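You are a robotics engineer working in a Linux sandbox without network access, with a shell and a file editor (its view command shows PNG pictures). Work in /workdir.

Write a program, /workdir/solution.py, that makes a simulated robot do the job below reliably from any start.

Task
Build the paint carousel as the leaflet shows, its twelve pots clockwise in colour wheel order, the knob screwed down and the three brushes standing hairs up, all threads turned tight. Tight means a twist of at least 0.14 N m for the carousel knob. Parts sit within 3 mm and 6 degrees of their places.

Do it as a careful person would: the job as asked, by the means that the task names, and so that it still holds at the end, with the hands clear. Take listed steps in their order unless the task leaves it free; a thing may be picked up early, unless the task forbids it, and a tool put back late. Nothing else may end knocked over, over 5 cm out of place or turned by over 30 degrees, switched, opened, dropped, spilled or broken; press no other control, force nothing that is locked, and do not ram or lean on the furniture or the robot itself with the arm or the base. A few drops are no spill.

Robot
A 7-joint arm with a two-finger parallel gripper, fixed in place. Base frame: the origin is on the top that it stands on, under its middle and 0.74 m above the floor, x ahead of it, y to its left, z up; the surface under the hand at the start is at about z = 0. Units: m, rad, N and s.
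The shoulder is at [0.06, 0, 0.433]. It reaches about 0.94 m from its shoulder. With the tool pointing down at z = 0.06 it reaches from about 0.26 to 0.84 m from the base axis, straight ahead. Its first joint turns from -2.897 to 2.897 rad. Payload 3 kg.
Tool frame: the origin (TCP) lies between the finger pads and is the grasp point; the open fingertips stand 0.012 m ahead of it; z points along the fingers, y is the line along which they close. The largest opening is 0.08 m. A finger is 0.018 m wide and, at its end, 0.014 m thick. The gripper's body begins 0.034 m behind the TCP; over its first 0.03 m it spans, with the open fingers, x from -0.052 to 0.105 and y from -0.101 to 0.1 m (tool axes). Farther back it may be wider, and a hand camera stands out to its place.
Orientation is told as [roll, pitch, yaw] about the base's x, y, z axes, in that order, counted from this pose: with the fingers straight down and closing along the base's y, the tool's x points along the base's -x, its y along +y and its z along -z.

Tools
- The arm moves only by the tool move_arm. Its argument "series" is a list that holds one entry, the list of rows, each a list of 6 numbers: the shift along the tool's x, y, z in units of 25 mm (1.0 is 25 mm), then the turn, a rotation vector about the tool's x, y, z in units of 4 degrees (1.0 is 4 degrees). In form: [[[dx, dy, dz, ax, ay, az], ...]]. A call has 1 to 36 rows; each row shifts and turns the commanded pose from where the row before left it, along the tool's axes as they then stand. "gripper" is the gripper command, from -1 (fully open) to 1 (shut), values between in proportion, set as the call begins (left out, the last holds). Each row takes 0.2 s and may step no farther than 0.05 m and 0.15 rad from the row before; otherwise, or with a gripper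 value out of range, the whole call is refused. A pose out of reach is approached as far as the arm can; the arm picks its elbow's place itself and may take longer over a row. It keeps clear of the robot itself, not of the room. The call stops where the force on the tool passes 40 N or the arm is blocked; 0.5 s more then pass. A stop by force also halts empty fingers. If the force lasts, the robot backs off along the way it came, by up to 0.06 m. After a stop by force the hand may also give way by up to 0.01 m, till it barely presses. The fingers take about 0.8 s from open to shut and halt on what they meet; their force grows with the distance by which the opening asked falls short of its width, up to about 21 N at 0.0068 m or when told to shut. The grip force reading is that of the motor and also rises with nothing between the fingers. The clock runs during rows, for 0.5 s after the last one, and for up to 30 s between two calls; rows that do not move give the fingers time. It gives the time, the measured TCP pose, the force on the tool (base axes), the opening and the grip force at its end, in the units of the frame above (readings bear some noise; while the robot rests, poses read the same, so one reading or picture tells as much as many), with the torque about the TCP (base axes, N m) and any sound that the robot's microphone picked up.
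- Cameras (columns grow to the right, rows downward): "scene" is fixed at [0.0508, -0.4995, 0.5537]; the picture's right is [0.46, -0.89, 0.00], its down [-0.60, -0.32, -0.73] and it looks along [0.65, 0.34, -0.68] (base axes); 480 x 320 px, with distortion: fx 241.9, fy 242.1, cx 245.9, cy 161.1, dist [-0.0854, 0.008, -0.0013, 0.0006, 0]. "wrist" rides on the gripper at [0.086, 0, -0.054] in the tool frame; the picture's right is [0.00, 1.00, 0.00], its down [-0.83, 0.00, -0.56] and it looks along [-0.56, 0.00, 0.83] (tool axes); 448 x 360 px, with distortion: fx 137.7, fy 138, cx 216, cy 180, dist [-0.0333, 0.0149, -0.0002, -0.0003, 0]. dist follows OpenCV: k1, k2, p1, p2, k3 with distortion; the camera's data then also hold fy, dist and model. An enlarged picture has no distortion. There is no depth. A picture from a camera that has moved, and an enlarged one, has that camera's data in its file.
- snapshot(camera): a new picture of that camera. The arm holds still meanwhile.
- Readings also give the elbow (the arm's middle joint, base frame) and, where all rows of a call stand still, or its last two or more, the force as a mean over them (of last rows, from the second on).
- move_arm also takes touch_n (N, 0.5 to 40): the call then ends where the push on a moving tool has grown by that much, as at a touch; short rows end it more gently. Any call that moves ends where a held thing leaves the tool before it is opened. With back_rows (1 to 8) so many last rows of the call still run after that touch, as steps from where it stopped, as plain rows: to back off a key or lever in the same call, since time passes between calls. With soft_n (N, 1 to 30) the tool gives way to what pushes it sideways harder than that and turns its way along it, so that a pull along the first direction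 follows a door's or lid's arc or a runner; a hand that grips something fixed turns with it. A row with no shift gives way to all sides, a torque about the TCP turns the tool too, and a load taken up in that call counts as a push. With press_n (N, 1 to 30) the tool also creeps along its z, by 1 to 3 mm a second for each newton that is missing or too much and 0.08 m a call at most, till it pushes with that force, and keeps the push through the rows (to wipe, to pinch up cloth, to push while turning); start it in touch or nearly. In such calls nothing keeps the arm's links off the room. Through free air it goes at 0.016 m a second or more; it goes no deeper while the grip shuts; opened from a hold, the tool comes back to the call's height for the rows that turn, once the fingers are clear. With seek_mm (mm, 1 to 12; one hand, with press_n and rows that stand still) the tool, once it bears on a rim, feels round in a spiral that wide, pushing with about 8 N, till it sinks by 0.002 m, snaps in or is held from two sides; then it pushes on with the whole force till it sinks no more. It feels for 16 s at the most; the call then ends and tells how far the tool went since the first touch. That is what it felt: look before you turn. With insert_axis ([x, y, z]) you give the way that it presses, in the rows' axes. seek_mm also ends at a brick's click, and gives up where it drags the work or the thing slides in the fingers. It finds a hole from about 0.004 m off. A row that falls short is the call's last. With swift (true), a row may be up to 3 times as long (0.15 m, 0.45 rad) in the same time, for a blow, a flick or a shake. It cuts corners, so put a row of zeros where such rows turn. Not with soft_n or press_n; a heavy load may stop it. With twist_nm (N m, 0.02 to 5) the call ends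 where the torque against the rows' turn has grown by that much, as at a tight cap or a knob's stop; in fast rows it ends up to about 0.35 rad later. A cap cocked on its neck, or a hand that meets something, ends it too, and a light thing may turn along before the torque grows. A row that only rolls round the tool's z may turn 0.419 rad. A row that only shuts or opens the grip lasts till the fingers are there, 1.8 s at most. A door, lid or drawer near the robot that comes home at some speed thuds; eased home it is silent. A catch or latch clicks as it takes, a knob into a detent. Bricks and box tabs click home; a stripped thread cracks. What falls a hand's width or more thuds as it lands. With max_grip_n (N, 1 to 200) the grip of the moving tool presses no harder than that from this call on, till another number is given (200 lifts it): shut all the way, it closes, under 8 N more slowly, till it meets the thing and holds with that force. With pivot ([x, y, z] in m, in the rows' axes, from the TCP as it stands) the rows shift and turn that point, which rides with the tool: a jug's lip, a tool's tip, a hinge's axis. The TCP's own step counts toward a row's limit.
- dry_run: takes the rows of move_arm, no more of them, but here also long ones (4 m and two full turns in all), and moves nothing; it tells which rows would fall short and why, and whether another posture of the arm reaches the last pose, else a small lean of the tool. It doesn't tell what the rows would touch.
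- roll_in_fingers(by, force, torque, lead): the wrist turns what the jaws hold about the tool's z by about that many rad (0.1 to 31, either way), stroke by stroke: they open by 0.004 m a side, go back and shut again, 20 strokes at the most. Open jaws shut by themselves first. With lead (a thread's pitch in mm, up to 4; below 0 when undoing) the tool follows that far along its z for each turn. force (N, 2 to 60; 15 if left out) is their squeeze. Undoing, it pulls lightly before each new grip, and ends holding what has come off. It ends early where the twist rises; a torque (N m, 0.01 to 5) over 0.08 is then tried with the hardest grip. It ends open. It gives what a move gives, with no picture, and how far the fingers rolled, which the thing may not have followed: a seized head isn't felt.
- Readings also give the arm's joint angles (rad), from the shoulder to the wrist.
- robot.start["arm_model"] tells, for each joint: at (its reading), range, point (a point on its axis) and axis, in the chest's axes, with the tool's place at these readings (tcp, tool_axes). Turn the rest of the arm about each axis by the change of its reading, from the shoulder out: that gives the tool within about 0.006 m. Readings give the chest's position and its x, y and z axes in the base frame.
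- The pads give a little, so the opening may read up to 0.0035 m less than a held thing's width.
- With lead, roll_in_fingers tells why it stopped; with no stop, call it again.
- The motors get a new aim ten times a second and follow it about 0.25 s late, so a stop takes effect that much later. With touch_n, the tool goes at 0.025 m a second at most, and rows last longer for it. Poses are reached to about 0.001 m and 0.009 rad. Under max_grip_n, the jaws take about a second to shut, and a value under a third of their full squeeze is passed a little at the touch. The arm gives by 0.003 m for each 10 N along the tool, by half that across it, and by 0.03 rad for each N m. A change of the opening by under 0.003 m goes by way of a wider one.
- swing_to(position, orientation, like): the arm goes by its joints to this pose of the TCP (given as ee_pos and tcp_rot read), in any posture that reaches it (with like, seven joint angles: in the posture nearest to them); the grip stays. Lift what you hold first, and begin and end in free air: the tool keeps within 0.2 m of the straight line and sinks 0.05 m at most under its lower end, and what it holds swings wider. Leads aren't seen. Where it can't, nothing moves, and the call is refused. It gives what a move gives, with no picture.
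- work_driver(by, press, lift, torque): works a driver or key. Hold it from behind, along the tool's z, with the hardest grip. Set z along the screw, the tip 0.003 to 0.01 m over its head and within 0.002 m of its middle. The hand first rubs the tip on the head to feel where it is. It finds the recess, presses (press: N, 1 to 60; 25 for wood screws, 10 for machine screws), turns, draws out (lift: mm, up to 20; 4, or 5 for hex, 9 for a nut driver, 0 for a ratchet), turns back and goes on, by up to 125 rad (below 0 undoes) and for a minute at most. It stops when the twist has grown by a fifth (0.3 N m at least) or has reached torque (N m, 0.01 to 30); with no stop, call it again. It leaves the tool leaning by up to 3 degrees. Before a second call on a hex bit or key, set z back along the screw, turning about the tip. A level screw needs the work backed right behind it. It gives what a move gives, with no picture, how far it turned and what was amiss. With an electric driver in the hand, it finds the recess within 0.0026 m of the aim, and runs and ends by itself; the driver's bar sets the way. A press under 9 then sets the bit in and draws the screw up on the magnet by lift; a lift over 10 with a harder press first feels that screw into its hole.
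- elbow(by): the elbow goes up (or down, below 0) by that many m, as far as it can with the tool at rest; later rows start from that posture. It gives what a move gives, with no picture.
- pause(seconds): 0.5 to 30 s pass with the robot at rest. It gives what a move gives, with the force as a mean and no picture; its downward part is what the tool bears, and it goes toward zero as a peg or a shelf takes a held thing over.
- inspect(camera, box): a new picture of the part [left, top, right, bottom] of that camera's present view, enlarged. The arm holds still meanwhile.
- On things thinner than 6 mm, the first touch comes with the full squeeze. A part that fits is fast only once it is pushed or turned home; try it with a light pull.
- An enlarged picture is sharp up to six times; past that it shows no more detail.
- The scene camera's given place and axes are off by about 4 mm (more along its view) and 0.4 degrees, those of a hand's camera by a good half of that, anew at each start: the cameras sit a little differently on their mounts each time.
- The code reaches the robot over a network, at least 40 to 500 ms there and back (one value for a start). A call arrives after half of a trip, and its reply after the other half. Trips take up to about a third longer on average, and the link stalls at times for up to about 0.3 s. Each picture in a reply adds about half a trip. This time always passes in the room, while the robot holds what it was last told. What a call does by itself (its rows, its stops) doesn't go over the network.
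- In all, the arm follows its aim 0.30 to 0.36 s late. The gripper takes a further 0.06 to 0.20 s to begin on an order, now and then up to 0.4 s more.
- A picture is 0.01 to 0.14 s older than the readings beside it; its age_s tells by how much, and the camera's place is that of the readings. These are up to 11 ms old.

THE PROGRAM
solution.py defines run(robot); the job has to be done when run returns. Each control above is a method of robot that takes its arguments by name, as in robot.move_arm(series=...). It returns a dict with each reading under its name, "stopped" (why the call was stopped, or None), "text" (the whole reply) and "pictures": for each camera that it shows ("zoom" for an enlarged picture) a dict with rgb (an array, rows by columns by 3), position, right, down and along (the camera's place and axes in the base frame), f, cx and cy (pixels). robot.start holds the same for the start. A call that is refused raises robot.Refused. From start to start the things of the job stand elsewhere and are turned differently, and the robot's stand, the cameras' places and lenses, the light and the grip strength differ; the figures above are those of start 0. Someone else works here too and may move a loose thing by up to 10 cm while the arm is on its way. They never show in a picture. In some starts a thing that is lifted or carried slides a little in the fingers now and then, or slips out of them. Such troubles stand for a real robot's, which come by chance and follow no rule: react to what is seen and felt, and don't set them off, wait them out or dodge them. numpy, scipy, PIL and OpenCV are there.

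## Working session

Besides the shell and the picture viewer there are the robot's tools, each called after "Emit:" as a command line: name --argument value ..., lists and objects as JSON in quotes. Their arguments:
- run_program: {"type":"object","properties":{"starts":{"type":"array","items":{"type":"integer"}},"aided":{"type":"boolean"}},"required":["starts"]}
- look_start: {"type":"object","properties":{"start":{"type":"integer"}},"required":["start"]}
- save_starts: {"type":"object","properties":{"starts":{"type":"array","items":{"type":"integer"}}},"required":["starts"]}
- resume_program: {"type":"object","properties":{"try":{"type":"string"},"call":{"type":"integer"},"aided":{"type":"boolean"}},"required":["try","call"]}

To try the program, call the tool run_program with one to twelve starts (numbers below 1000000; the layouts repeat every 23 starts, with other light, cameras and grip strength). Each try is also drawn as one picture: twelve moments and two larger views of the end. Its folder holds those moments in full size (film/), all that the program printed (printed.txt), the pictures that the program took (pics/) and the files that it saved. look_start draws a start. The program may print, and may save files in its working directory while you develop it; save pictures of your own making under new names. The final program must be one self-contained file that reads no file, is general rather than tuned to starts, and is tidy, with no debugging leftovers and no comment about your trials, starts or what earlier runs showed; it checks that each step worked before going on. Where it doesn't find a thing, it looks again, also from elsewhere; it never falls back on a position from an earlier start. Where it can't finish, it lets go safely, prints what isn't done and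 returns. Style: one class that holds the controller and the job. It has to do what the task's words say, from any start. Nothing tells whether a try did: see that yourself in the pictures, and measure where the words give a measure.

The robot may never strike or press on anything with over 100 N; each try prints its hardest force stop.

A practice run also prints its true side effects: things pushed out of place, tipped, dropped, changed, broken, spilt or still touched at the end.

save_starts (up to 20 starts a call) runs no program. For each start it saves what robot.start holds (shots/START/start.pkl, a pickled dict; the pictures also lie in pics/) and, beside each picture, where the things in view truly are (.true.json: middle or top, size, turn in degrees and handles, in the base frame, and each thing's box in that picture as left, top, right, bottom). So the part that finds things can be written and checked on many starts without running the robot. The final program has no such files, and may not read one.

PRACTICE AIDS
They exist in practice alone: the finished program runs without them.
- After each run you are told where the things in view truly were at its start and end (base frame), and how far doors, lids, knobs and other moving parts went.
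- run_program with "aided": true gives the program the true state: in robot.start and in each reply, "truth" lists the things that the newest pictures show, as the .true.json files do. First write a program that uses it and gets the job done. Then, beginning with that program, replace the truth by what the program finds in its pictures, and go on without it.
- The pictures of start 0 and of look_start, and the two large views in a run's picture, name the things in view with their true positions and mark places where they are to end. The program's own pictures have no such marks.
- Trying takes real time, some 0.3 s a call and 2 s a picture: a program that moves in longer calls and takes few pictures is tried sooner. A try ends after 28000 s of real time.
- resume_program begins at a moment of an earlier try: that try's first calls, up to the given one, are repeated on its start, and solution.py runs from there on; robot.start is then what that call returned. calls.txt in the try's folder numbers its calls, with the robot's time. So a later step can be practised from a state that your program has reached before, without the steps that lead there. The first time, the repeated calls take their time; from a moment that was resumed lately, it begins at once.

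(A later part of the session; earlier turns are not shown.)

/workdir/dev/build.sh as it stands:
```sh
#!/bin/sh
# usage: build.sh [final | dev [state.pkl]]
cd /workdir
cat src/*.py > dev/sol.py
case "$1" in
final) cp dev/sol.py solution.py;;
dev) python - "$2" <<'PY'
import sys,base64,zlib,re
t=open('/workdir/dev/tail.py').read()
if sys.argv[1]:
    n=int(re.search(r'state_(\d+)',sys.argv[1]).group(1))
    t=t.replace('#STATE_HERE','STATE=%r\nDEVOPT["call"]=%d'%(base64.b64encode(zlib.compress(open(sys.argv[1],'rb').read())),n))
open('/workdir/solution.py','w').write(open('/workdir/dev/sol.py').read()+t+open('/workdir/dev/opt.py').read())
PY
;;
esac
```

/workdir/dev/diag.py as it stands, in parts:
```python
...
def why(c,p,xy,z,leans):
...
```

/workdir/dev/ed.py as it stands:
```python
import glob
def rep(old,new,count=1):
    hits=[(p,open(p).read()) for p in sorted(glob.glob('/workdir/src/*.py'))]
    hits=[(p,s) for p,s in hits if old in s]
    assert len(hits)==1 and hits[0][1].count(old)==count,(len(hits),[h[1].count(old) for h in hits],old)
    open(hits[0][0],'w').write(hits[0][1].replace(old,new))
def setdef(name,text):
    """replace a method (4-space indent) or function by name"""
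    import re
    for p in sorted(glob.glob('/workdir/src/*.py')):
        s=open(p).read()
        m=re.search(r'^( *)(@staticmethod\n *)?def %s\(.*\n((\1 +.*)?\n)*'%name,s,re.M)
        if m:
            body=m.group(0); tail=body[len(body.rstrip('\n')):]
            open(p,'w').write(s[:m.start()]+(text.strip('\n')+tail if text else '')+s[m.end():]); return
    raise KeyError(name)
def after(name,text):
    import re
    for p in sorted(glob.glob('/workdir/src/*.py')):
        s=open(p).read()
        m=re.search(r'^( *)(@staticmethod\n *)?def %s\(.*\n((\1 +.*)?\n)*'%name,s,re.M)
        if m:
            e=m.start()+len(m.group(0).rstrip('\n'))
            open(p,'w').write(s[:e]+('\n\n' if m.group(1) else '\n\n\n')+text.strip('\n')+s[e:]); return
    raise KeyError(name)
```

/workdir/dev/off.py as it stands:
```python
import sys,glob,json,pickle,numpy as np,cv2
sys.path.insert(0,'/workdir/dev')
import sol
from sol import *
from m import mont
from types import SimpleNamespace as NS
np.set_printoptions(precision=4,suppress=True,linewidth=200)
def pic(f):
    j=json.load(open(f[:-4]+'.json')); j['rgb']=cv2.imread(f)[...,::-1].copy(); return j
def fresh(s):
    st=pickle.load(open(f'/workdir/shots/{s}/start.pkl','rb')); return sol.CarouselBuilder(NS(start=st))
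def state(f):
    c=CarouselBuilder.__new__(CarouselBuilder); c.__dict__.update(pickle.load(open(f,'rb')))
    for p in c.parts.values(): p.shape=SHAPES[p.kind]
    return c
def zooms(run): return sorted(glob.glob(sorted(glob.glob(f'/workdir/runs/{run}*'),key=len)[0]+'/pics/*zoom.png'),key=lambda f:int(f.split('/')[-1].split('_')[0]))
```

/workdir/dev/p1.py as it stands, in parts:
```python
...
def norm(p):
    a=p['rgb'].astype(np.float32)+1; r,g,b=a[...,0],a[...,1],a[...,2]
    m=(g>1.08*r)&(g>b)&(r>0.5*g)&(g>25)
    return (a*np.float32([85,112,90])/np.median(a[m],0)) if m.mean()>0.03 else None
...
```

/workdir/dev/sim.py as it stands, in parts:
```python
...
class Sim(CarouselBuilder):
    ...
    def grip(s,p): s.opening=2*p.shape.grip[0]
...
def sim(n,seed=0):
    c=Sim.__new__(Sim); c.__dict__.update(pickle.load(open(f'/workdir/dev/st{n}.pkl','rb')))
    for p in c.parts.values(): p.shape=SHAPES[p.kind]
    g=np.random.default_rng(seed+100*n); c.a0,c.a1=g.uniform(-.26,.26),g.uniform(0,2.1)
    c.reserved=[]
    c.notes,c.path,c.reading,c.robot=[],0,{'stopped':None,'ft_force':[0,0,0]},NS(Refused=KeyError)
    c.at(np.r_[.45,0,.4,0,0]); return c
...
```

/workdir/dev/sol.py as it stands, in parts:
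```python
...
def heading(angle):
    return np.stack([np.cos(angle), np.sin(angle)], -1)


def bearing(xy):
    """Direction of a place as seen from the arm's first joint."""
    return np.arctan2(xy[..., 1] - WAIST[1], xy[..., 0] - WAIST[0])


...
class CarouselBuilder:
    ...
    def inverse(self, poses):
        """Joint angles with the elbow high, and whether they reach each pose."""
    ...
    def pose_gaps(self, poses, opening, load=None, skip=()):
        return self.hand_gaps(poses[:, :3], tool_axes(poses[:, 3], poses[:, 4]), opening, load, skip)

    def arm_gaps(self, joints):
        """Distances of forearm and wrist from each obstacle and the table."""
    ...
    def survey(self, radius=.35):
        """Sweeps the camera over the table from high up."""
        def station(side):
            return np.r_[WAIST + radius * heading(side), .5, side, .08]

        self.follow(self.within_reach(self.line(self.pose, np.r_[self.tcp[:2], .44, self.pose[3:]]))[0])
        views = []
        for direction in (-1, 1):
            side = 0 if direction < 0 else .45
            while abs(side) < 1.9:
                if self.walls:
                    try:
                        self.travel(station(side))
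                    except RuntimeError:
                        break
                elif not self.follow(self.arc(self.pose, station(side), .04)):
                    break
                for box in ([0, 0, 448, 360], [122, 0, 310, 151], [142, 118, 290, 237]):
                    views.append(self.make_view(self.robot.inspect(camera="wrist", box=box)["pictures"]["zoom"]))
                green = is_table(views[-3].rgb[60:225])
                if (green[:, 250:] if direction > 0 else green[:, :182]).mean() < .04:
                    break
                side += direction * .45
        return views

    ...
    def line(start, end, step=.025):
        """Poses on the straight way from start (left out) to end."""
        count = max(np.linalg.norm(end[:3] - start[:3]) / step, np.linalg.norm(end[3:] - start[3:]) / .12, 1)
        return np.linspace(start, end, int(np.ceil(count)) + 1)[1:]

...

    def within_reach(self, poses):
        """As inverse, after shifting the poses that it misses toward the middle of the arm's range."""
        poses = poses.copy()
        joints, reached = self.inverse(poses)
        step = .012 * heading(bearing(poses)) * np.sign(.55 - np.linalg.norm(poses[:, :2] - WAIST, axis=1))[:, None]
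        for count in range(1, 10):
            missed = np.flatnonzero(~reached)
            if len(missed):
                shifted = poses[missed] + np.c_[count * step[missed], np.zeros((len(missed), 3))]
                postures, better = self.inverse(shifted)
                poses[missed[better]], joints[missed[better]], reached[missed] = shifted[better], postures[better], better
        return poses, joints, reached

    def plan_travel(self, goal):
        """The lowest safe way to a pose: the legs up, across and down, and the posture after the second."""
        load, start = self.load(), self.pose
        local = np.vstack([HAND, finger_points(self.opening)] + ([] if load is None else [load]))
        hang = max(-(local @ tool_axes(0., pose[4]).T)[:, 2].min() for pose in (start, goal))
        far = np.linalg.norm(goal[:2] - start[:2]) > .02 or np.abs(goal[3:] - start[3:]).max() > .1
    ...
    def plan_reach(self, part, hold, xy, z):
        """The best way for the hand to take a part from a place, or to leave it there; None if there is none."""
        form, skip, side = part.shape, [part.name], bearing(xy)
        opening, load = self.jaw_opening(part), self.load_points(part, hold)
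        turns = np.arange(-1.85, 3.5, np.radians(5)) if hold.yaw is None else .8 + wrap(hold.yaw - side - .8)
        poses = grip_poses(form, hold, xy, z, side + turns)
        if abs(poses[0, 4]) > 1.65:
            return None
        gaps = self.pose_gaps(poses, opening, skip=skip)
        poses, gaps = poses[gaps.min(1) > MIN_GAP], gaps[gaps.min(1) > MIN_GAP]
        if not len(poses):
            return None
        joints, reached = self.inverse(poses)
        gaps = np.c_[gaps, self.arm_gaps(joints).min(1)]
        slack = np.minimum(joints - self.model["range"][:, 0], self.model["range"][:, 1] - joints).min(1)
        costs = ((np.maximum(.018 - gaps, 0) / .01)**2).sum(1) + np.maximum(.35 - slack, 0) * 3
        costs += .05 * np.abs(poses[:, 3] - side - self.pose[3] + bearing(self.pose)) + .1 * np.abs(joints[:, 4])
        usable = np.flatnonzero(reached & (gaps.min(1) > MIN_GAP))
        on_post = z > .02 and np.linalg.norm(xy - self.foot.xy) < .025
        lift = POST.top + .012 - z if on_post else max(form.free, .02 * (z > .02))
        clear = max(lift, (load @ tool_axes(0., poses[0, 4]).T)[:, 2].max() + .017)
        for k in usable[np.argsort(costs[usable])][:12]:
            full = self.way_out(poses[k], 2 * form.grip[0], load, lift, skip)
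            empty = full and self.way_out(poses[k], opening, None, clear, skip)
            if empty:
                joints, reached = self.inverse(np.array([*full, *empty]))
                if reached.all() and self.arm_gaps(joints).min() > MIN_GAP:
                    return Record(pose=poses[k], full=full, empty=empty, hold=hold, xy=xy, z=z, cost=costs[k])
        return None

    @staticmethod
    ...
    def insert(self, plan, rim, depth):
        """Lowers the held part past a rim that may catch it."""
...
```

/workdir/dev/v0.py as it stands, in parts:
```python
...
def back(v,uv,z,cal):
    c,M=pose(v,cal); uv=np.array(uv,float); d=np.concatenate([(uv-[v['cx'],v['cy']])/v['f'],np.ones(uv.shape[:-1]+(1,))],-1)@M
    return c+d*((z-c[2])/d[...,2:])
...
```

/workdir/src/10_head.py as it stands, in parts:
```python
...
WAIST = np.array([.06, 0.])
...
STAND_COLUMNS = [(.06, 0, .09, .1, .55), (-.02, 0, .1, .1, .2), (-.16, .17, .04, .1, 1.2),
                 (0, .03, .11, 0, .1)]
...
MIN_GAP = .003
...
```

```bash
cd /workdir; cat > /tmp/e.py <<'EOF'
import sys; sys.path.insert(0,'/workdir/dev')
from ed import *
setdef('within_reach','''
    def within_reach(self, poses):
        """As inverse, after shifting the poses that it misses toward the middle of the arm's range."""
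        def solve(poses):
            joints, reached = self.inverse(poses)
            return joints, reached & (self.arm_gaps(joints)[:, :len(STAND_COLUMNS)].min(1) > .01)

        poses = poses.copy()
        joints, reached = solve(poses)
        step = .012 * heading(bearing(poses)) * np.sign(.55 - np.linalg.norm(poses[:, :2] - WAIST, axis=1))[:, None]
        for count in range(1, 12):
            missed = np.flatnonzero(~reached)
            if len(missed):
                shifted = poses[missed] + np.c_[count * step[missed], np.zeros((len(missed), 3))]
                postures, better = solve(shifted)
                poses[missed[better]], joints[missed[better]], reached[missed] = shifted[better], postures[better], better
        return poses, joints, reached
''')
rep('''            if empty:
                joints, reached = self.inverse(np.array([*full, *empty]))
                if reached.all() and self.arm_gaps(joints).min() > MIN_GAP:
                    return Record(pose=poses[k], full=full, empty=empty, hold=hold, xy=xy, z=z, cost=costs[k])
        return None
''','''            if (empty and self.leads_up(full, 2 * form.grip[0], load, skip)
                    and self.leads_up(empty, opening, None, skip)):
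                return Record(pose=poses[k], full=full, empty=empty, hold=hold, xy=xy, z=z, cost=costs[k])
        return None

    def leads_up(self, corners, opening, load, skip):
        """Whether the arm can follow a way out, and go on from its end to a travelling height."""
        onward = self.line(corners[-1], np.r_[corners[-1][:2], max(corners[-1][2], .27), corners[-1][3:]])
        way, joints, reached = self.within_reach(np.vstack([*corners, onward]))
        return (reached.all() and np.allclose(way[:len(corners)], corners) and self.arm_gaps(joints).min() > MIN_GAP
                and self.pose_gaps(way[len(corners):], opening, load, skip).min() > MIN_GAP)
''')
EOF
python /tmp/e.py; sh dev/build.sh; cd dev; cat > diag4.py <<'EOF'
from diag import *
for n in (3,11,12,14):
    c=sim(n); p=c.parts['red']; L=c.leaflet
    edge=[e[3]-e[:2]@L.middle for e in c.table if e[:2]@L.back>.9][0]
    print(n,'edge %.3f pot back %.3f side %.3f'%(edge,(p.xy-L.middle)@L.back,-(p.xy-L.middle)@L.along-.2125))
    for gap in (0,.02):
        c.walls[0]=np.r_[L.back,0,L.back@L.middle+edge+gap]; print('  ',gap,why(c,p,p.xy,0,(0,.25,-.25,.45,-.45,.72,1.0)))
c=sim(19); p=c.parts['violet']; print(why(c,p,p.xy,0,(.45,-.45,.58,-.55,.72,.85,1.)))
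EOF
python diag4.py; python sim.py 0 6 9 13 | tr -d "'"
```

```text
3 edge 0.207 pot back 0.111 side 0.048
   0 l0.00 h0 r0 -4mm arm:leaf t0.7 | l0.25 h6 r6 -1mm leaf t2.9 | l-0.25 h0 r0 -0mm leaf t0.9 | l0.45 h0 r0 -3mm leaf t2.6 | l-0.45 h1 r1 -2mm leaf t-0.6 | l0.72 h0 r0 -7mm rear t-1.9 | l1.00 h0 r0 -6mm rear t-1.9
   0.02 l0.00 h2 r2 -4mm arm:leaf t1.4 | l0.25 h10 r10 9mm arm:rear t-0.6 | l-0.25 h11 r11 13mm rear t1.3 | l0.45 h8 r8 -3mm leaf t2.6 | l-0.45 h8 r8 -2mm leaf t-0.6 | l0.72 h2 r2 5mm leaf t-1.8 | l1.00 h2 r2 13mm rack t-1.9
11 edge 0.201 pot back 0.137 side 0.046
   0 l0.00 h3 r3 -6mm arm:leaf t-0.6 | l0.25 h0 r0 -19mm rear t3.5 | l-0.25 h0 r0 -1mm leaf t-0.2 | l0.45 h0 r0 -8mm rear t2.9 | l-0.45 h0 r0 -2mm leaf t-0.0 | l0.72 h0 r0 -8mm arm:leaf t2.3 | l1.00 h0 r0 -20mm prop t2.2
   0.02 l0.00 h3 r3 -6mm arm:leaf t-0.9 | l0.25 h3 r3 -2mm rear t3.4 | l-0.25 h0 r0 -1mm leaf t-0.2 | l0.45 h0 r0 -2mm leaf t3.1 | l-0.45 h0 r0 -2mm leaf t0.6 | l0.72 h0 r0 -8mm arm:leaf t2.3 | l1.00 h0 r0 -20mm rear t-1.9
12 edge 0.210 pot back 0.124 side 0.046
   0 l0.00 h0 r0 -6mm arm:leaf t-0.2 | l0.25 h5 r5 -4mm rear t3.5 | l-0.25 h0 r0 -2mm arm:leaf t-0.0 | l0.45 h0 r0 -4mm arm:leaf t2.9 | l-0.45 h0 r0 -4mm arm:leaf t-0.3 | l0.72 h0 r0 -13mm rear t-1.9 | l1.00 h0 r0 -10mm rear t-1.9
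   0.02 l0.00 h0 r0 -6mm arm:leaf t-0.2 | l0.25 h8 r8 3mm rear t-1.9 | l-0.25 h3 r3 5mm rear t1.2 | l0.45 h2 r2 -4mm arm:leaf t2.9 | l-0.45 h5 r5 -4mm arm:leaf t-0.3 | l0.72 h2 r2 7mm rear t-1.9 | l1.00 h3 r3 6mm magenta t-1.9
14 edge 0.228 pot back 0.149 side 0.056
   0 l0.00 h7 r7 4mm arm:leaf t-0.5 | l0.25 h0 r0 -8mm rear t3.5 | l-0.25 h2 r2 4mm arm:leaf t-0.2 | l0.45 h0 r0 -12mm arm:leaf t2.7 | l-0.45 h0 r0 -12mm arm:leaf t-0.5 | l0.72 h0 r0 -23mm rear t-1.9 | l1.00 h0 r0 -22mm rear t-1.9
   0.02 l0.00 h9 r9 4mm arm:leaf t-0.5 | l0.25 h11 r11 1mm leaf t2.9 | l-0.25 h2 r2 4mm arm:leaf t-0.2 | l0.45 h0 r0 -12mm arm:leaf t2.7 | l-0.45 h2 r2 -12mm arm:leaf t-0.5 | l0.72 h0 r0 -3mm rear t-1.9 | l1.00 h0 r0 -2mm rear t-1.9
l0.45 h62 r0  | l-0.45 h50 r0  | l0.58 h60 r0  | l-0.55 h45 r0  | l0.72 h53 r1 -20mm arm:brush 1 t2.9 | l0.85 h41 r0  | l1.00 h38 r0 
6 33s [indigo take 5.3, aside indigo, aside violet, aside magenta] []
9 23s [aside orange, aside yellow, aside green, aside block, aside sleeve] [Setback: there is no clear way for the arm, Not done: blue, indigo, violet, magenta, sleeve, block, knob, brush 1,]
13 25s [aside lime, aside green, aside block, aside sleeve] []
```

```bash
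cd /workdir; ls; ls src dev; wc -l src/*.py; cat dev/build.sh; cat dev/opt.py
```

```text
dev
pics
runs
shots
solution.py
src
start0
view
dev:
a1.py
a10.py
a11.py
a2.py
a3.py
a4.py
a5.py
a6.py
a7.py
a8.py
a9.py
build.sh
cal10.npy
data.py
diag.py
diag2.py
diag3.py
diag4.py
e1.py
ed.py
h1.py
lg.sh
lib0.py
m.py
mk23.py
mont.py
off.py
opt.py
opt_sideviews.py
p0.py
p1.py
q1.py
q2.py
s1.py
s2.py
sim.py
simall.sh
sol.py
st0.pkl
st1.pkl
st10.pkl
st11.pkl
st12.pkl
st13.pkl
st14.pkl
st15.pkl
st16.pkl
st17.pkl
st18.pkl
st19.pkl
st2.pkl
st20.pkl
st21.pkl
st22.pkl
st3.pkl
st4.pkl
st5.pkl
st6.pkl
st7.pkl
st8.pkl
st9.pkl
t1.py
t2.py
t3.py
t4.py
t5.py
t6.py
t7.py
t8.py
tab.py
tail.py
v0.py

src:
10_head.py
20_geometry.py
25_class.py
27_arm.py
30_sight.py
40_measure.py
45_search.py
50_move.py
60_job.py
   92 src/10_head.py
  183 src/20_geometry.py
   31 src/25_class.py
  106 src/27_arm.py
  188 src/30_sight.py
  424 src/40_measure.py
  145 src/45_search.py
  307 src/50_move.py
  311 src/60_job.py
 1787 total
#!/bin/sh
# usage: build.sh [final | dev [state.pkl]]
cd /workdir
cat src/*.py > dev/sol.py
case "$1" in
final) cp dev/sol.py solution.py;;
dev) python - "$2" <<'PY'
import sys,base64,zlib,re
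t=open('/workdir/dev/tail.py').read()
if sys.argv[1]:
    n=int(re.search(r'state_(\d+)',sys.argv[1]).group(1))
    t=t.replace('#STATE_HERE','STATE=%r\nDEVOPT["call"]=%d'%(base64.b64encode(zlib.compress(open(sys.argv[1],'rb').read())),n))
open('/workdir/solution.py','w').write(open('/workdir/dev/sol.py').read()+t+open('/workdir/dev/opt.py').read())
PY
;;
esac
```

```bash
cd /workdir; cat src/10_head.py src/20_geometry.py src/25_class.py src/27_arm.py
```

```text
"""Builds the paint carousel from its loose parts, as its leaflet shows.

The wrist camera maps the table and measures each part; a small planner picks
the hand's turn and lean for each grip so that hand and arm stay clear of
everything else.  A pose is [x, y, z, yaw, lean]: the jaws always close along a
level line, and a positive lean lifts the camera's side of the hand.
"""
from types import SimpleNamespace as Record

import cv2
import numpy as np
from scipy.optimize import least_squares, linear_sum_assignment
from scipy.spatial.transform import Rotation

# ---------------------------------------------------------------- the parts

# Colours are ranges of hue, saturation and value, with the table scaled to TABLE_RGB.
WHEEL = {"red": ((-2, 5), (.45, 1), (100, 300)), "coral": ((13, 19), (.45, 1), (115, 340)),
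         "orange": ((30, 38), (.5, 1), (120, 340)), "amber": ((45, 53), (.55, 1), (115, 320)),
         "yellow": ((57, 71), (.5, 1), (125, 350)), "lime": ((79, 86), (.55, 1), (115, 320)),
         "green": ((131, 141), (.5, 1), (75, 210)), "teal": ((172, 181), (.5, 1), (85, 260)),
         "blue": ((211, 219), (.5, 1), (110, 320)), "indigo": ((226, 243), (.28, 1), (45, 160)),
         "violet": ((263, 274), (.38, 1), (90, 270)), "magenta": ((321, 330), (.45, 1), (105, 300))}
TABLE_RGB = np.float32([85, 112, 90])

UPRIGHT = (0, .25, -.25, .45, -.45, .35, -.35, .58, .72, -.55, .85, 1.0)
LEANING = (.72, .85, .45, .25, 0, -.25, -.45)


def shape(*pieces, marks=(), rest=0., printed=False, **more):
    """A part that is round about its axis, made of convex pieces, each a list of (radius, height).

    marks: circles that show on its end faces; rest: its underside's height in store; printed: its
    top bears letters or holes; face: (radius, height) of the disc seen from above; grip: (radius,
    height) where the jaws take hold; free: the lift that takes it off what it stands on; leans:
    the hand's, best first.
    """
    solids = [(max(piece)[0], piece[0][1], piece[-1][1]) for piece in pieces]
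    return Record(pieces=pieces, solids=solids, radius=max(solids)[0], height=solids[-1][2],
                  marks=marks, rest=rest, printed=printed, **more)


SHAPES = {
    "foot": shape([(.075, 0), (.075, .014)], [(.045, .014), (.02, .022)], [(.005, .022), (.005, .147)],
                  marks=[(.003, .147), (.005, .134)], face=(.075, .012), colour=((175, 420), (0, .7), (0, 85))),
    "washer": shape([(.0258, 0), (.0258, .005)], marks=[(.0062, .005)], rest=.012,
                    face=(.026, .005), colour=((37, 54), (.4, 1), (90, 400)),
                    grip=(.026, .0065), free=.016, leans=LEANING),
    "turntable": shape([(.126, 0), (.126, .013)], [(.018, .013), (.018, .048)],
                       marks=[(.018, .048), (.0057, .048)],
                       face=(.126, .013), colour=((30, 56), (.25, .65), (85, 400)),
                       grip=(.018, .036), free=.006, leans=LEANING),
    "pot": shape([(.0138, 0), (.0164, .0023), (.0166, .0345)], [(.0171, .0345), (.0171, .0439), (.0161, .046)],
                 printed=True, face=(.017, .046), colour=None, grip=(.017, .038), free=.008, leans=UPRIGHT),
    "sleeve": shape([(.0119, 0), (.0119, .0195), (.0115, .02)],
                    face=(.012, .02), colour=((0, 360), (0, .6), (0, 60)),
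                    grip=(.012, .016), free=.008, leans=LEANING),
    "block": shape([(.02887, 0), (.02887, .04)], printed=True,
                   face=(.029, .04), colour=((0, 360), (0, .2), (140, 400)),
                   grip=(.029, .03), free=.008, leans=LEANING),
    "knob": shape([(.0072, 0), (.0072, .0044)],
                  [(.0119, .0044), (.0119, .015), (.0096, .0179), (.0047, .0202)], marks=[(.0072, 0)],
                  face=(.012, .015), colour=((38, 58), (.55, 1), (60, 400)),
                  grip=(.012, .0155), free=.008, leans=UPRIGHT),
    "brush": shape([(.0048, 0), (.005, .13)], [(.005, .13), (.006, .15)], rest=.005,
                   face=(.006, .15), colour=((28, 55), (.2, .65), (110, 400)),
                   grip=(.005, .1), free=.04, leans=(.76, 1.25, -1.0, 1.45)),
}
HANDLE = Record(length=.1, colour=((190, 220), (.5, 1), (25, 200)))
RACK = Record(half=(.072, .026), top=.035, pitch=.048, colour=((8, 40), (.35, 1), (25, 135)))
PEG = Record(radius=.016, top=.019)
LEAFLET = Record(width=.425, run=.155, top=.255, depth=.2, thick=.006, prop=.12)
POST = Record(top=.147, shoulder=.134, lead_mm=1.25, tight=.14)
POCKETS = Record(ring=.1, radius=.0174, rim=.04, floor=.031)
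BRUSH_HOLES = Record(ring=.0195, radius=.0068, rim=.135, floor=.1)
# Height of each part's underside on the finished post.
SEATS = {"washer": .022, "turntable": .027, "sleeve": .075, "block": .095, "knob": .136}

# ---------------------------------------------------------------- the robot

TOOL_DOWN = np.diag([-1., 1., -1.])
CAMERA = np.array([.086, 0, -.054])
CAMERA_AXES = np.array([[0, 1, 0], [-.8267, 0, -.5625], [-.5625, 0, .8267]])
WAIST = np.array([.06, 0.])
STAND = Record(low=(-.195, -.128, .072), high=(.147, .217, .101))
STAND_COLUMNS = [(.06, 0, .09, .1, .55), (-.02, 0, .1, .1, .2), (-.16, .17, .04, .1, 1.2),
                 (0, .03, .11, 0, .1)]
# Balls that cover the forearm: back from the wrist, aside along its axis, radius.
FOREARM = [(0, -.015, .052), (0, .03, .054), (0, .08, .054), (.06, .09, .04), (.11, .08, .038),
           (.16, .05, .05), (.21, .01, .062), (.29, 0, .07)]
MIN_GAP = .003
MAX_TRIES = 12


# ---------------------------------------------------------------- geometry

def wrap(angle):
    return (angle + np.pi) % (2 * np.pi) - np.pi


def heading(angle):
    return np.stack([np.cos(angle), np.sin(angle)], -1)


def bearing(xy):
    """Direction of a place as seen from the arm's first joint."""
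    return np.arctan2(xy[..., 1] - WAIST[1], xy[..., 0] - WAIST[0])


def tool_axes(yaw, lean):
    """The tool's axes as columns; works on arrays too."""
    cy, sy, cl, sl = np.broadcast_arrays(np.cos(yaw), np.sin(yaw), np.cos(lean), np.sin(lean))
    rows = [[-cy * cl, -sy, -cy * sl], [-sy * cl, cy, -sy * sl], [sl, 0 * sl, -cl]]
    return np.stack([np.stack(row, -1) for row in rows], -2)


def circle(centre, radius, angles):
    return np.asarray(centre) + np.c_[radius * heading(angles), 0 * angles]


def turn_z(angle):
    return Rotation.from_rotvec([0, 0, angle]).as_matrix()


def stance(form, xy, z, tilt=0., facing=0.):
    """Turn and shift of a part with its middle over xy, its lowest point at z and its top tilted toward facing."""
    turn = Rotation.from_euler("yz", [tilt, facing]).as_matrix()
    lowest = min(height * np.cos(tilt) - radius * abs(np.sin(tilt))
                 for piece in form.pieces for radius, height in piece)
    return turn, np.r_[xy - turn[:2, 2] * form.height / 2, z - lowest]


def part_frame(part):
    return stance(part.shape, part.xy, part.z, part.tilt, part.facing)


def skin(form):
    """Points on a part's surface, in its own frame."""
    return np.vstack([circle([0, 0, z], radius, np.linspace(0, 2 * np.pi, int(8 + 500 * radius), endpoint=False))
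                      for radius, z0, z1 in form.solids for z in np.linspace(z0, z1, int(2 + 60 * (z1 - z0)))])


def grip_poses(form, hold, xy, z, yaws):
    """The hand's poses, one for each yaw, when it holds a part that is at this place.

    A hold has the TCP's offset in the part's frame, the hand's lean at which the part is upright,
    and the tilt that the part has, or is to have, toward the hand's yaw.
    """
    turn, shift = stance(form, np.zeros(2), z, hold.tilt)
    ahead, aside, height = shift + turn @ hold.offset
    yaws = np.atleast_1d(yaws)
    return np.c_[xy + ahead * heading(yaws) + aside * heading(yaws + np.pi / 2),
                 height + 0 * yaws, yaws, hold.lean + hold.tilt + 0 * yaws]


def changed(record, **changes):
    return Record(**{**vars(record), **changes})


def box_skin(low, high, step=.012):
    """Points on the faces of a box."""
    grid = np.meshgrid(*[np.linspace(a, b, max(2, int(np.ceil((b - a) / step)) + 1))
                         for a, b in zip(low, high)])
    points = np.stack(grid, -1).reshape(-1, 3)
    return points[(np.isclose(points, low) | np.isclose(points, high)).any(1)]


def box_planes(centre, angle, half, bottom, top):
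    """An upright box as rows (normal, offset); inside, normal . p - offset < 0."""
    planes = [[0, 0, 1, top], [0, 0, -1, -bottom]]
    for k in range(4):
        normal = heading(angle + k * np.pi / 2)
        planes.append([*normal, 0, normal @ centre + half[k % 2]])
    return np.array(planes, float)


def finger_points(opening):
    one = np.array([[x, opening / 2 + y, z] for z, thick in ((.012, .014), (0, .016), (-.011, .018),
                                                            (-.022, .024), (-.034, .028))
                    for x in (-.0095, 0, .0095) for y in (0, thick)])
    return np.vstack([one, one * [1, -1, 1]])


def hand_points():
    """The skin of the hand without its fingers, in the tool frame."""
    body = box_skin((-.02, -.102, -.105), (.02, .102, -.034))
    body[:, 0] *= 1 + (-.034 - body[:, 2]) * 7.5
    camera = box_skin((-.0135,) * 3, (.0135,) * 3, .014) @ CAMERA_AXES + [.0925, 0, -.062]
    stalk = np.vstack([np.linspace([.033, y, -.084], [.078, y, -.063], 6) for y in (-.006, .006)])
    flange = [circle([0, 0, z], .046, np.arange(16) * np.pi / 8) for z in (-.103, -.125, -.15)]
    return np.vstack([body, camera, stalk, *flange,
                      box_skin((-.052, -.018, -.082), (-.03, .018, -.039)),
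                      box_skin((-.032, -.092, -.142), (.032, -.04, -.1), .03),
                      box_skin((-.007, .04, -.127), (.007, .106, -.1), .03)])


HAND = hand_points()


# ---------------------------------------------------------------- pictures

def colour_match(hsv, colour):
    """How well each pixel fits the given hue, saturation and value ranges, 0 to 1."""
    (h0, h1), (s0, s1), (v0, v1) = colour
    hue = np.abs((hsv[..., 0] - (h0 + h1) / 2 + 180) % 360 - 180) - (h1 - h0) / 2
    if s0 == 0:
        hue = np.minimum(hue, (hsv[..., 1] - .12) * 140)
    saturation = np.maximum(s0 - hsv[..., 1], hsv[..., 1] - s1)
    value = np.maximum(v0 - hsv[..., 2], hsv[..., 2] - v1)
    return (np.clip(1 - hue / 14, 0, 1) * np.clip(1 - saturation / .12, 0, 1)
            * np.clip(1 - value / 25, 0, 1)).astype(np.float32)


def is_table(rgb):
    red, green, blue = np.moveaxis(np.log(rgb), -1, 0)
    return (green - red > .14) & (2 * green - red - blue > .36) & (green > np.log(40))


def disc_response(match, radius, cell):
    """High where a disc of this radius matches and the ring around it does not."""
    reach = int(np.ceil((radius * 1.1 + .011) / cell))
    distance = np.hypot(*np.mgrid[-reach:reach + 1, -reach:reach + 1]) * cell
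    inside = distance <= radius - .001
    ring = (distance >= radius * 1.1 + .002) & (distance <= radius * 1.1 + .011)
    return cv2.filter2D(match, -1, np.float32(inside / inside.sum() - ring / ring.sum()))


def peaks(response, count, spacing):
    """The (column, row) of the highest separate peaks."""
    response, found = response.copy(), []
    for _ in range(count):
        found.append(cv2.minMaxLoc(response)[3])
        cv2.circle(response, found[-1], int(spacing), -1., -1)
    return found


def outline(form, eye):
    """Points and tangents of a part's edges as they show from eye, all in the part's own frame."""
    ahead = np.array([0, 0, form.height / 2]) - eye
    across = np.linalg.svd(ahead[None])[2][1:]

    def flat(points):
        return np.float32((points - eye) @ across.T / ((points - eye) @ ahead)[:, None])

    hulls, edges = [], []
    for piece in form.pieces:
        rings = np.vstack([circle([0, 0, z], radius, np.arange(96) * np.pi / 48) for radius, z in piece])
        hulls.append(rings[cv2.convexHull(flat(rings), returnPoints=False)[:, 0]])
    loops = [np.vstack([hull, hull[:1]]) for hull in hulls]
    lengths = [np.r_[0, np.cumsum(np.linalg.norm(np.diff(flat(loop), axis=0), axis=1))] for loop in loops]
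    spacing = max(length[-1] for length in lengths) / 96
    for loop, length, hull in zip(loops, lengths, hulls):
        stations = np.arange(spacing / 2, length[-1], spacing)
        points = np.stack([np.interp(stations, length, column) for column in loop.T], 1)
        tangents = np.diff(loop, axis=0)[np.searchsorted(length, stations) - 1]
        shown = np.ones(len(points), bool)
        for other in [flat(other) for other in hulls if other is not hull]:
            shown &= np.array([cv2.pointPolygonTest(other, point, False) < 0 for point in flat(points).tolist()], bool)
        edges.append((points[shown], tangents[shown] / np.linalg.norm(tangents[shown], axis=1, keepdims=True)))
    edges += [ring_outline([[0, 0, z]], radius) for radius, z in form.marks
              if (eye[2] - z) * np.sign(z - 1e-4) > .4 * np.linalg.norm(ahead)]
    return joined(*edges)


def ring_outline(centres, radius):
    """Points and tangents of level circles about these centres."""
    angles = np.arange(32) * np.pi / 16
    return (np.vstack([circle(centre, radius, angles) for centre in centres]),
            np.tile(circle([0, 0, 0], 1, angles + np.pi / 2), (len(centres), 1)))


def joined(*outlines):
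    return tuple(np.vstack(column) for column in zip(*outlines))




class CarouselBuilder:
    """The controller and the job.  A step that fails raises RuntimeError."""

    def __init__(self, robot):
        self.robot = robot
        self.model = {key: np.array(value, float) for key, value in robot.start["arm_model"].items()}
        self.chest = np.array(robot.start["chest position"])
        self.optics = {key: robot.start["pictures"]["wrist"][key] for key in ("f", "cx", "cy")}
        self.lens = np.zeros(6)
        self.tint = self.rack = self.held = self.hold = self.pockets = self.holes = None
        self.walls, self.reserved, self.way_back, self.twist = [], [], [], 0.
        self.gain = np.ones(3, np.float32)
        self.parts = {}
        for name in ("foot", "washer", "turntable", *WHEEL, "sleeve", "block", "knob",
                     "brush 1", "brush 2", "brush 3"):
            kind = "pot" if name in WHEEL else name.split()[0]
            form = SHAPES[kind]
            self.parts[name] = Record(name=name, kind=kind, shape=form, colour=WHEEL.get(name, form.colour),
                                      state="lost", xy=None, z=form.rest, tilt=0., facing=0., home=None,
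                                      handled=False, sought=False, tries=0)
        self.foot = self.parts["foot"]
        self.pots = [self.parts[name] for name in WHEEL]
        self.brushes = [part for part in self.parts.values() if part.kind == "brush"]
        self.read(robot.start)

    def standing(self):
        """The parts that stand about on the table, the foot and the brushes apart."""
        return [part for part in self.parts.values()
                if part.state == "loose" and not part.tilt and part.kind not in ("foot", "brush")]

    # ------------------------------------------------------------ the arm and what it must miss

    def forward(self, joints):
        """For rows of joint angles: the tool's place and axes, and each joint's point and axis."""
        model, count = self.model, len(joints)
        turn, shift = np.tile(np.eye(3), (count, 1, 1)), np.tile(self.chest, (count, 1))
        points, axes = [], []
        for k, (point, axis) in enumerate(zip(model["point"], model["axis"])):
            points.append(turn @ point + shift)
            axes.append(turn @ axis)
            turn = turn @ Rotation.from_rotvec(np.outer(joints[:, k] - model["at"][k], axis)).as_matrix()
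            shift = points[-1] - turn @ point
        return turn @ model["tcp"] + shift, turn @ model["tool_axes"].T, np.stack(points, 1), np.stack(axes, 1)

    def inverse(self, poses):
        """Joint angles with the elbow high, and whether they reach each pose."""
        goal, side = tool_axes(poses[:, 3], poses[:, 4]), bearing(poses)
        joints = np.tile([0, .4, 0, 2.0, 0, .7, 0], (len(poses), 1))
        joints[:, 0], joints[:, 6] = side, side - poses[:, 3]
        low, high = self.model["range"].T + [[.06], [-.06]]
        for step in range(45):
            tcp, tool, points, axes = self.forward(joints)
            twist = Rotation.from_matrix(goal @ tool.transpose(0, 2, 1)).as_rotvec()
            error = np.c_[poses[:, :3] - tcp, .3 * twist]
            jacobian = np.concatenate([np.cross(axes, tcp[:, None] - points), .3 * axes], 2)
            pull = np.array([0, 0, 1, 0, .02, 0, 0]) * (2e-3 if step < 33 else 0)
            normal = jacobian @ jacobian.transpose(0, 2, 1) + np.diag(pull + (2e-3 if step < 15 else 2e-4))
            change = np.linalg.solve(normal, jacobian @ error[..., None] - (pull * joints)[..., None])[..., 0]
            joints = np.clip(joints + np.clip(change, -.3, .3), low, high)
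        return joints, np.linalg.norm(error, axis=1) < .001

    def obstacles(self, skip=()):
        """Upright cylinders (x, y, radius, bottom, top) and convex blocks (rows of planes)."""
        low, high = np.array(STAND.low), np.array(STAND.high)
        cylinders = STAND_COLUMNS + self.reserved
        blocks = [box_planes((low + high)[:2] / 2, 0, (high - low)[:2] / 2, low[2], high[2])]
        for part in self.parts.values():
            if part.state == "held" or part.xy is None or part.name in skip:
                continue
            if part.tilt:
                turn, shift = part_frame(part)
                planes = box_planes(np.zeros(2), 0, [part.shape.radius] * 2, 0, part.shape.height)
                normals = planes[:, :3] @ turn.T
                blocks.append(np.c_[normals, planes[:, 3] + normals @ shift])
            else:
                cylinders += [(*part.xy, r, part.z + z0, part.z + z1) for r, z0, z1 in part.shape.solids]
        if self.parts["washer"].home is not None:
            cylinders.append((*self.parts["washer"].home, PEG.radius, 0, PEG.top))
        if self.rack:
            blocks.append(box_planes(self.rack.xy, self.rack.angle, RACK.half, 0, RACK.top))
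        sheet = self.leaflet
        slope = np.r_[-sheet.back * LEAFLET.top, LEAFLET.run] / np.hypot(LEAFLET.top, LEAFLET.run)
        face = np.r_[slope, slope[:2] @ sheet.middle]
        board, prop = (box_planes(sheet.middle + sheet.back * LEAFLET.depth / 2, np.arctan2(*sheet.back[::-1]),
                                  (LEAFLET.depth / 2, half), 0, LEAFLET.top) for half in (sheet.half, LEAFLET.prop))
        blocks += [np.vstack([board, face, -face + [0, 0, 0, LEAFLET.thick]]), np.vstack([prop, face])]
        return cylinders, blocks + [-wall[None] for wall in self.walls]

    def gaps(self, points, radii=0., skip=()):
        """For each row of points, its distance from each obstacle, up to 0.05."""
        cylinders, blocks = self.obstacles(skip)
        points = points.astype(np.float32)
        radii = np.broadcast_to(np.float32(radii), points.shape[1:2])
        low, high = points.min(0) - radii[:, None] - .05, points.max(0) + radii[:, None] + .05
        result = np.full((len(points), len(cylinders) + len(blocks)), .05)
        for k, (x, y, radius, bottom, top) in enumerate(cylinders):
            near = ((low < [x + radius, y + radius, top]) & (high > [x - radius, y - radius, bottom])).all(1)
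            if near.any():
                p = points[:, near]
                across = np.hypot(p[..., 0] - x, p[..., 1] - y) - radius
                along = np.maximum(bottom - p[..., 2], p[..., 2] - top)
                distance = np.where((across > 0) & (along > 0), np.hypot(across, along),
                                    np.maximum(across, along))
                result[:, k] = (distance - radii[near]).min(1)
        for k, planes in enumerate(blocks, len(cylinders)):
            distance = np.max([points @ plane[:3] - plane[3] for plane in np.float32(planes)], 0)
            result[:, k] = (distance - radii).min(1)
        return np.minimum(result, .05)

    def hand_gaps(self, tcp, tool, opening, load=None, skip=()):
        """Distances of the hand, and of what it holds, from each obstacle and the table."""
        local = np.vstack([HAND, finger_points(opening)] + ([] if load is None else [load]))
        points = local @ tool.transpose(0, 2, 1) + tcp[:, None]
        return np.c_[self.gaps(points, skip=skip), points[:, :len(HAND), 2].min(1).clip(max=.05)]

    def pose_gaps(self, poses, opening, load=None, skip=()):
        return self.hand_gaps(poses[:, :3], tool_axes(poses[:, 3], poses[:, 4]), opening, load, skip)

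    def arm_gaps(self, joints):
        """Distances of forearm and wrist from each obstacle and the table."""
        _, _, points, axes = self.forward(joints)
        elbow, wrist, last, along, side = points[:, 3], points[:, 5], points[:, 6], axes[:, 4], axes[:, 5]
        last = last + axes[:, 6] * np.sum((wrist - last) * axes[:, 6], 1, keepdims=True)
        balls = [(elbow, .085), (last, .05), (last + .05 * axes[:, 6], .048), (last - .04 * axes[:, 6], .05)]
        balls += [(wrist - back * along + aside * side, radius) for back, aside, radius in FOREARM]
        centres, radii = np.stack([ball[0] for ball in balls], 1), np.array([ball[1] for ball in balls])
        return np.c_[self.gaps(centres, radii), (centres[..., 2] - radii).min(1).clip(max=.05)]

    @staticmethod
    def load_points(part, hold):
        """The skin of a part in the tool frame, held as given."""
        return (skin(part.shape) - hold.offset) @ tool_axes(0., hold.lean)

    def load(self):
        return self.load_points(self.held, self.hold) if self.held else None
```

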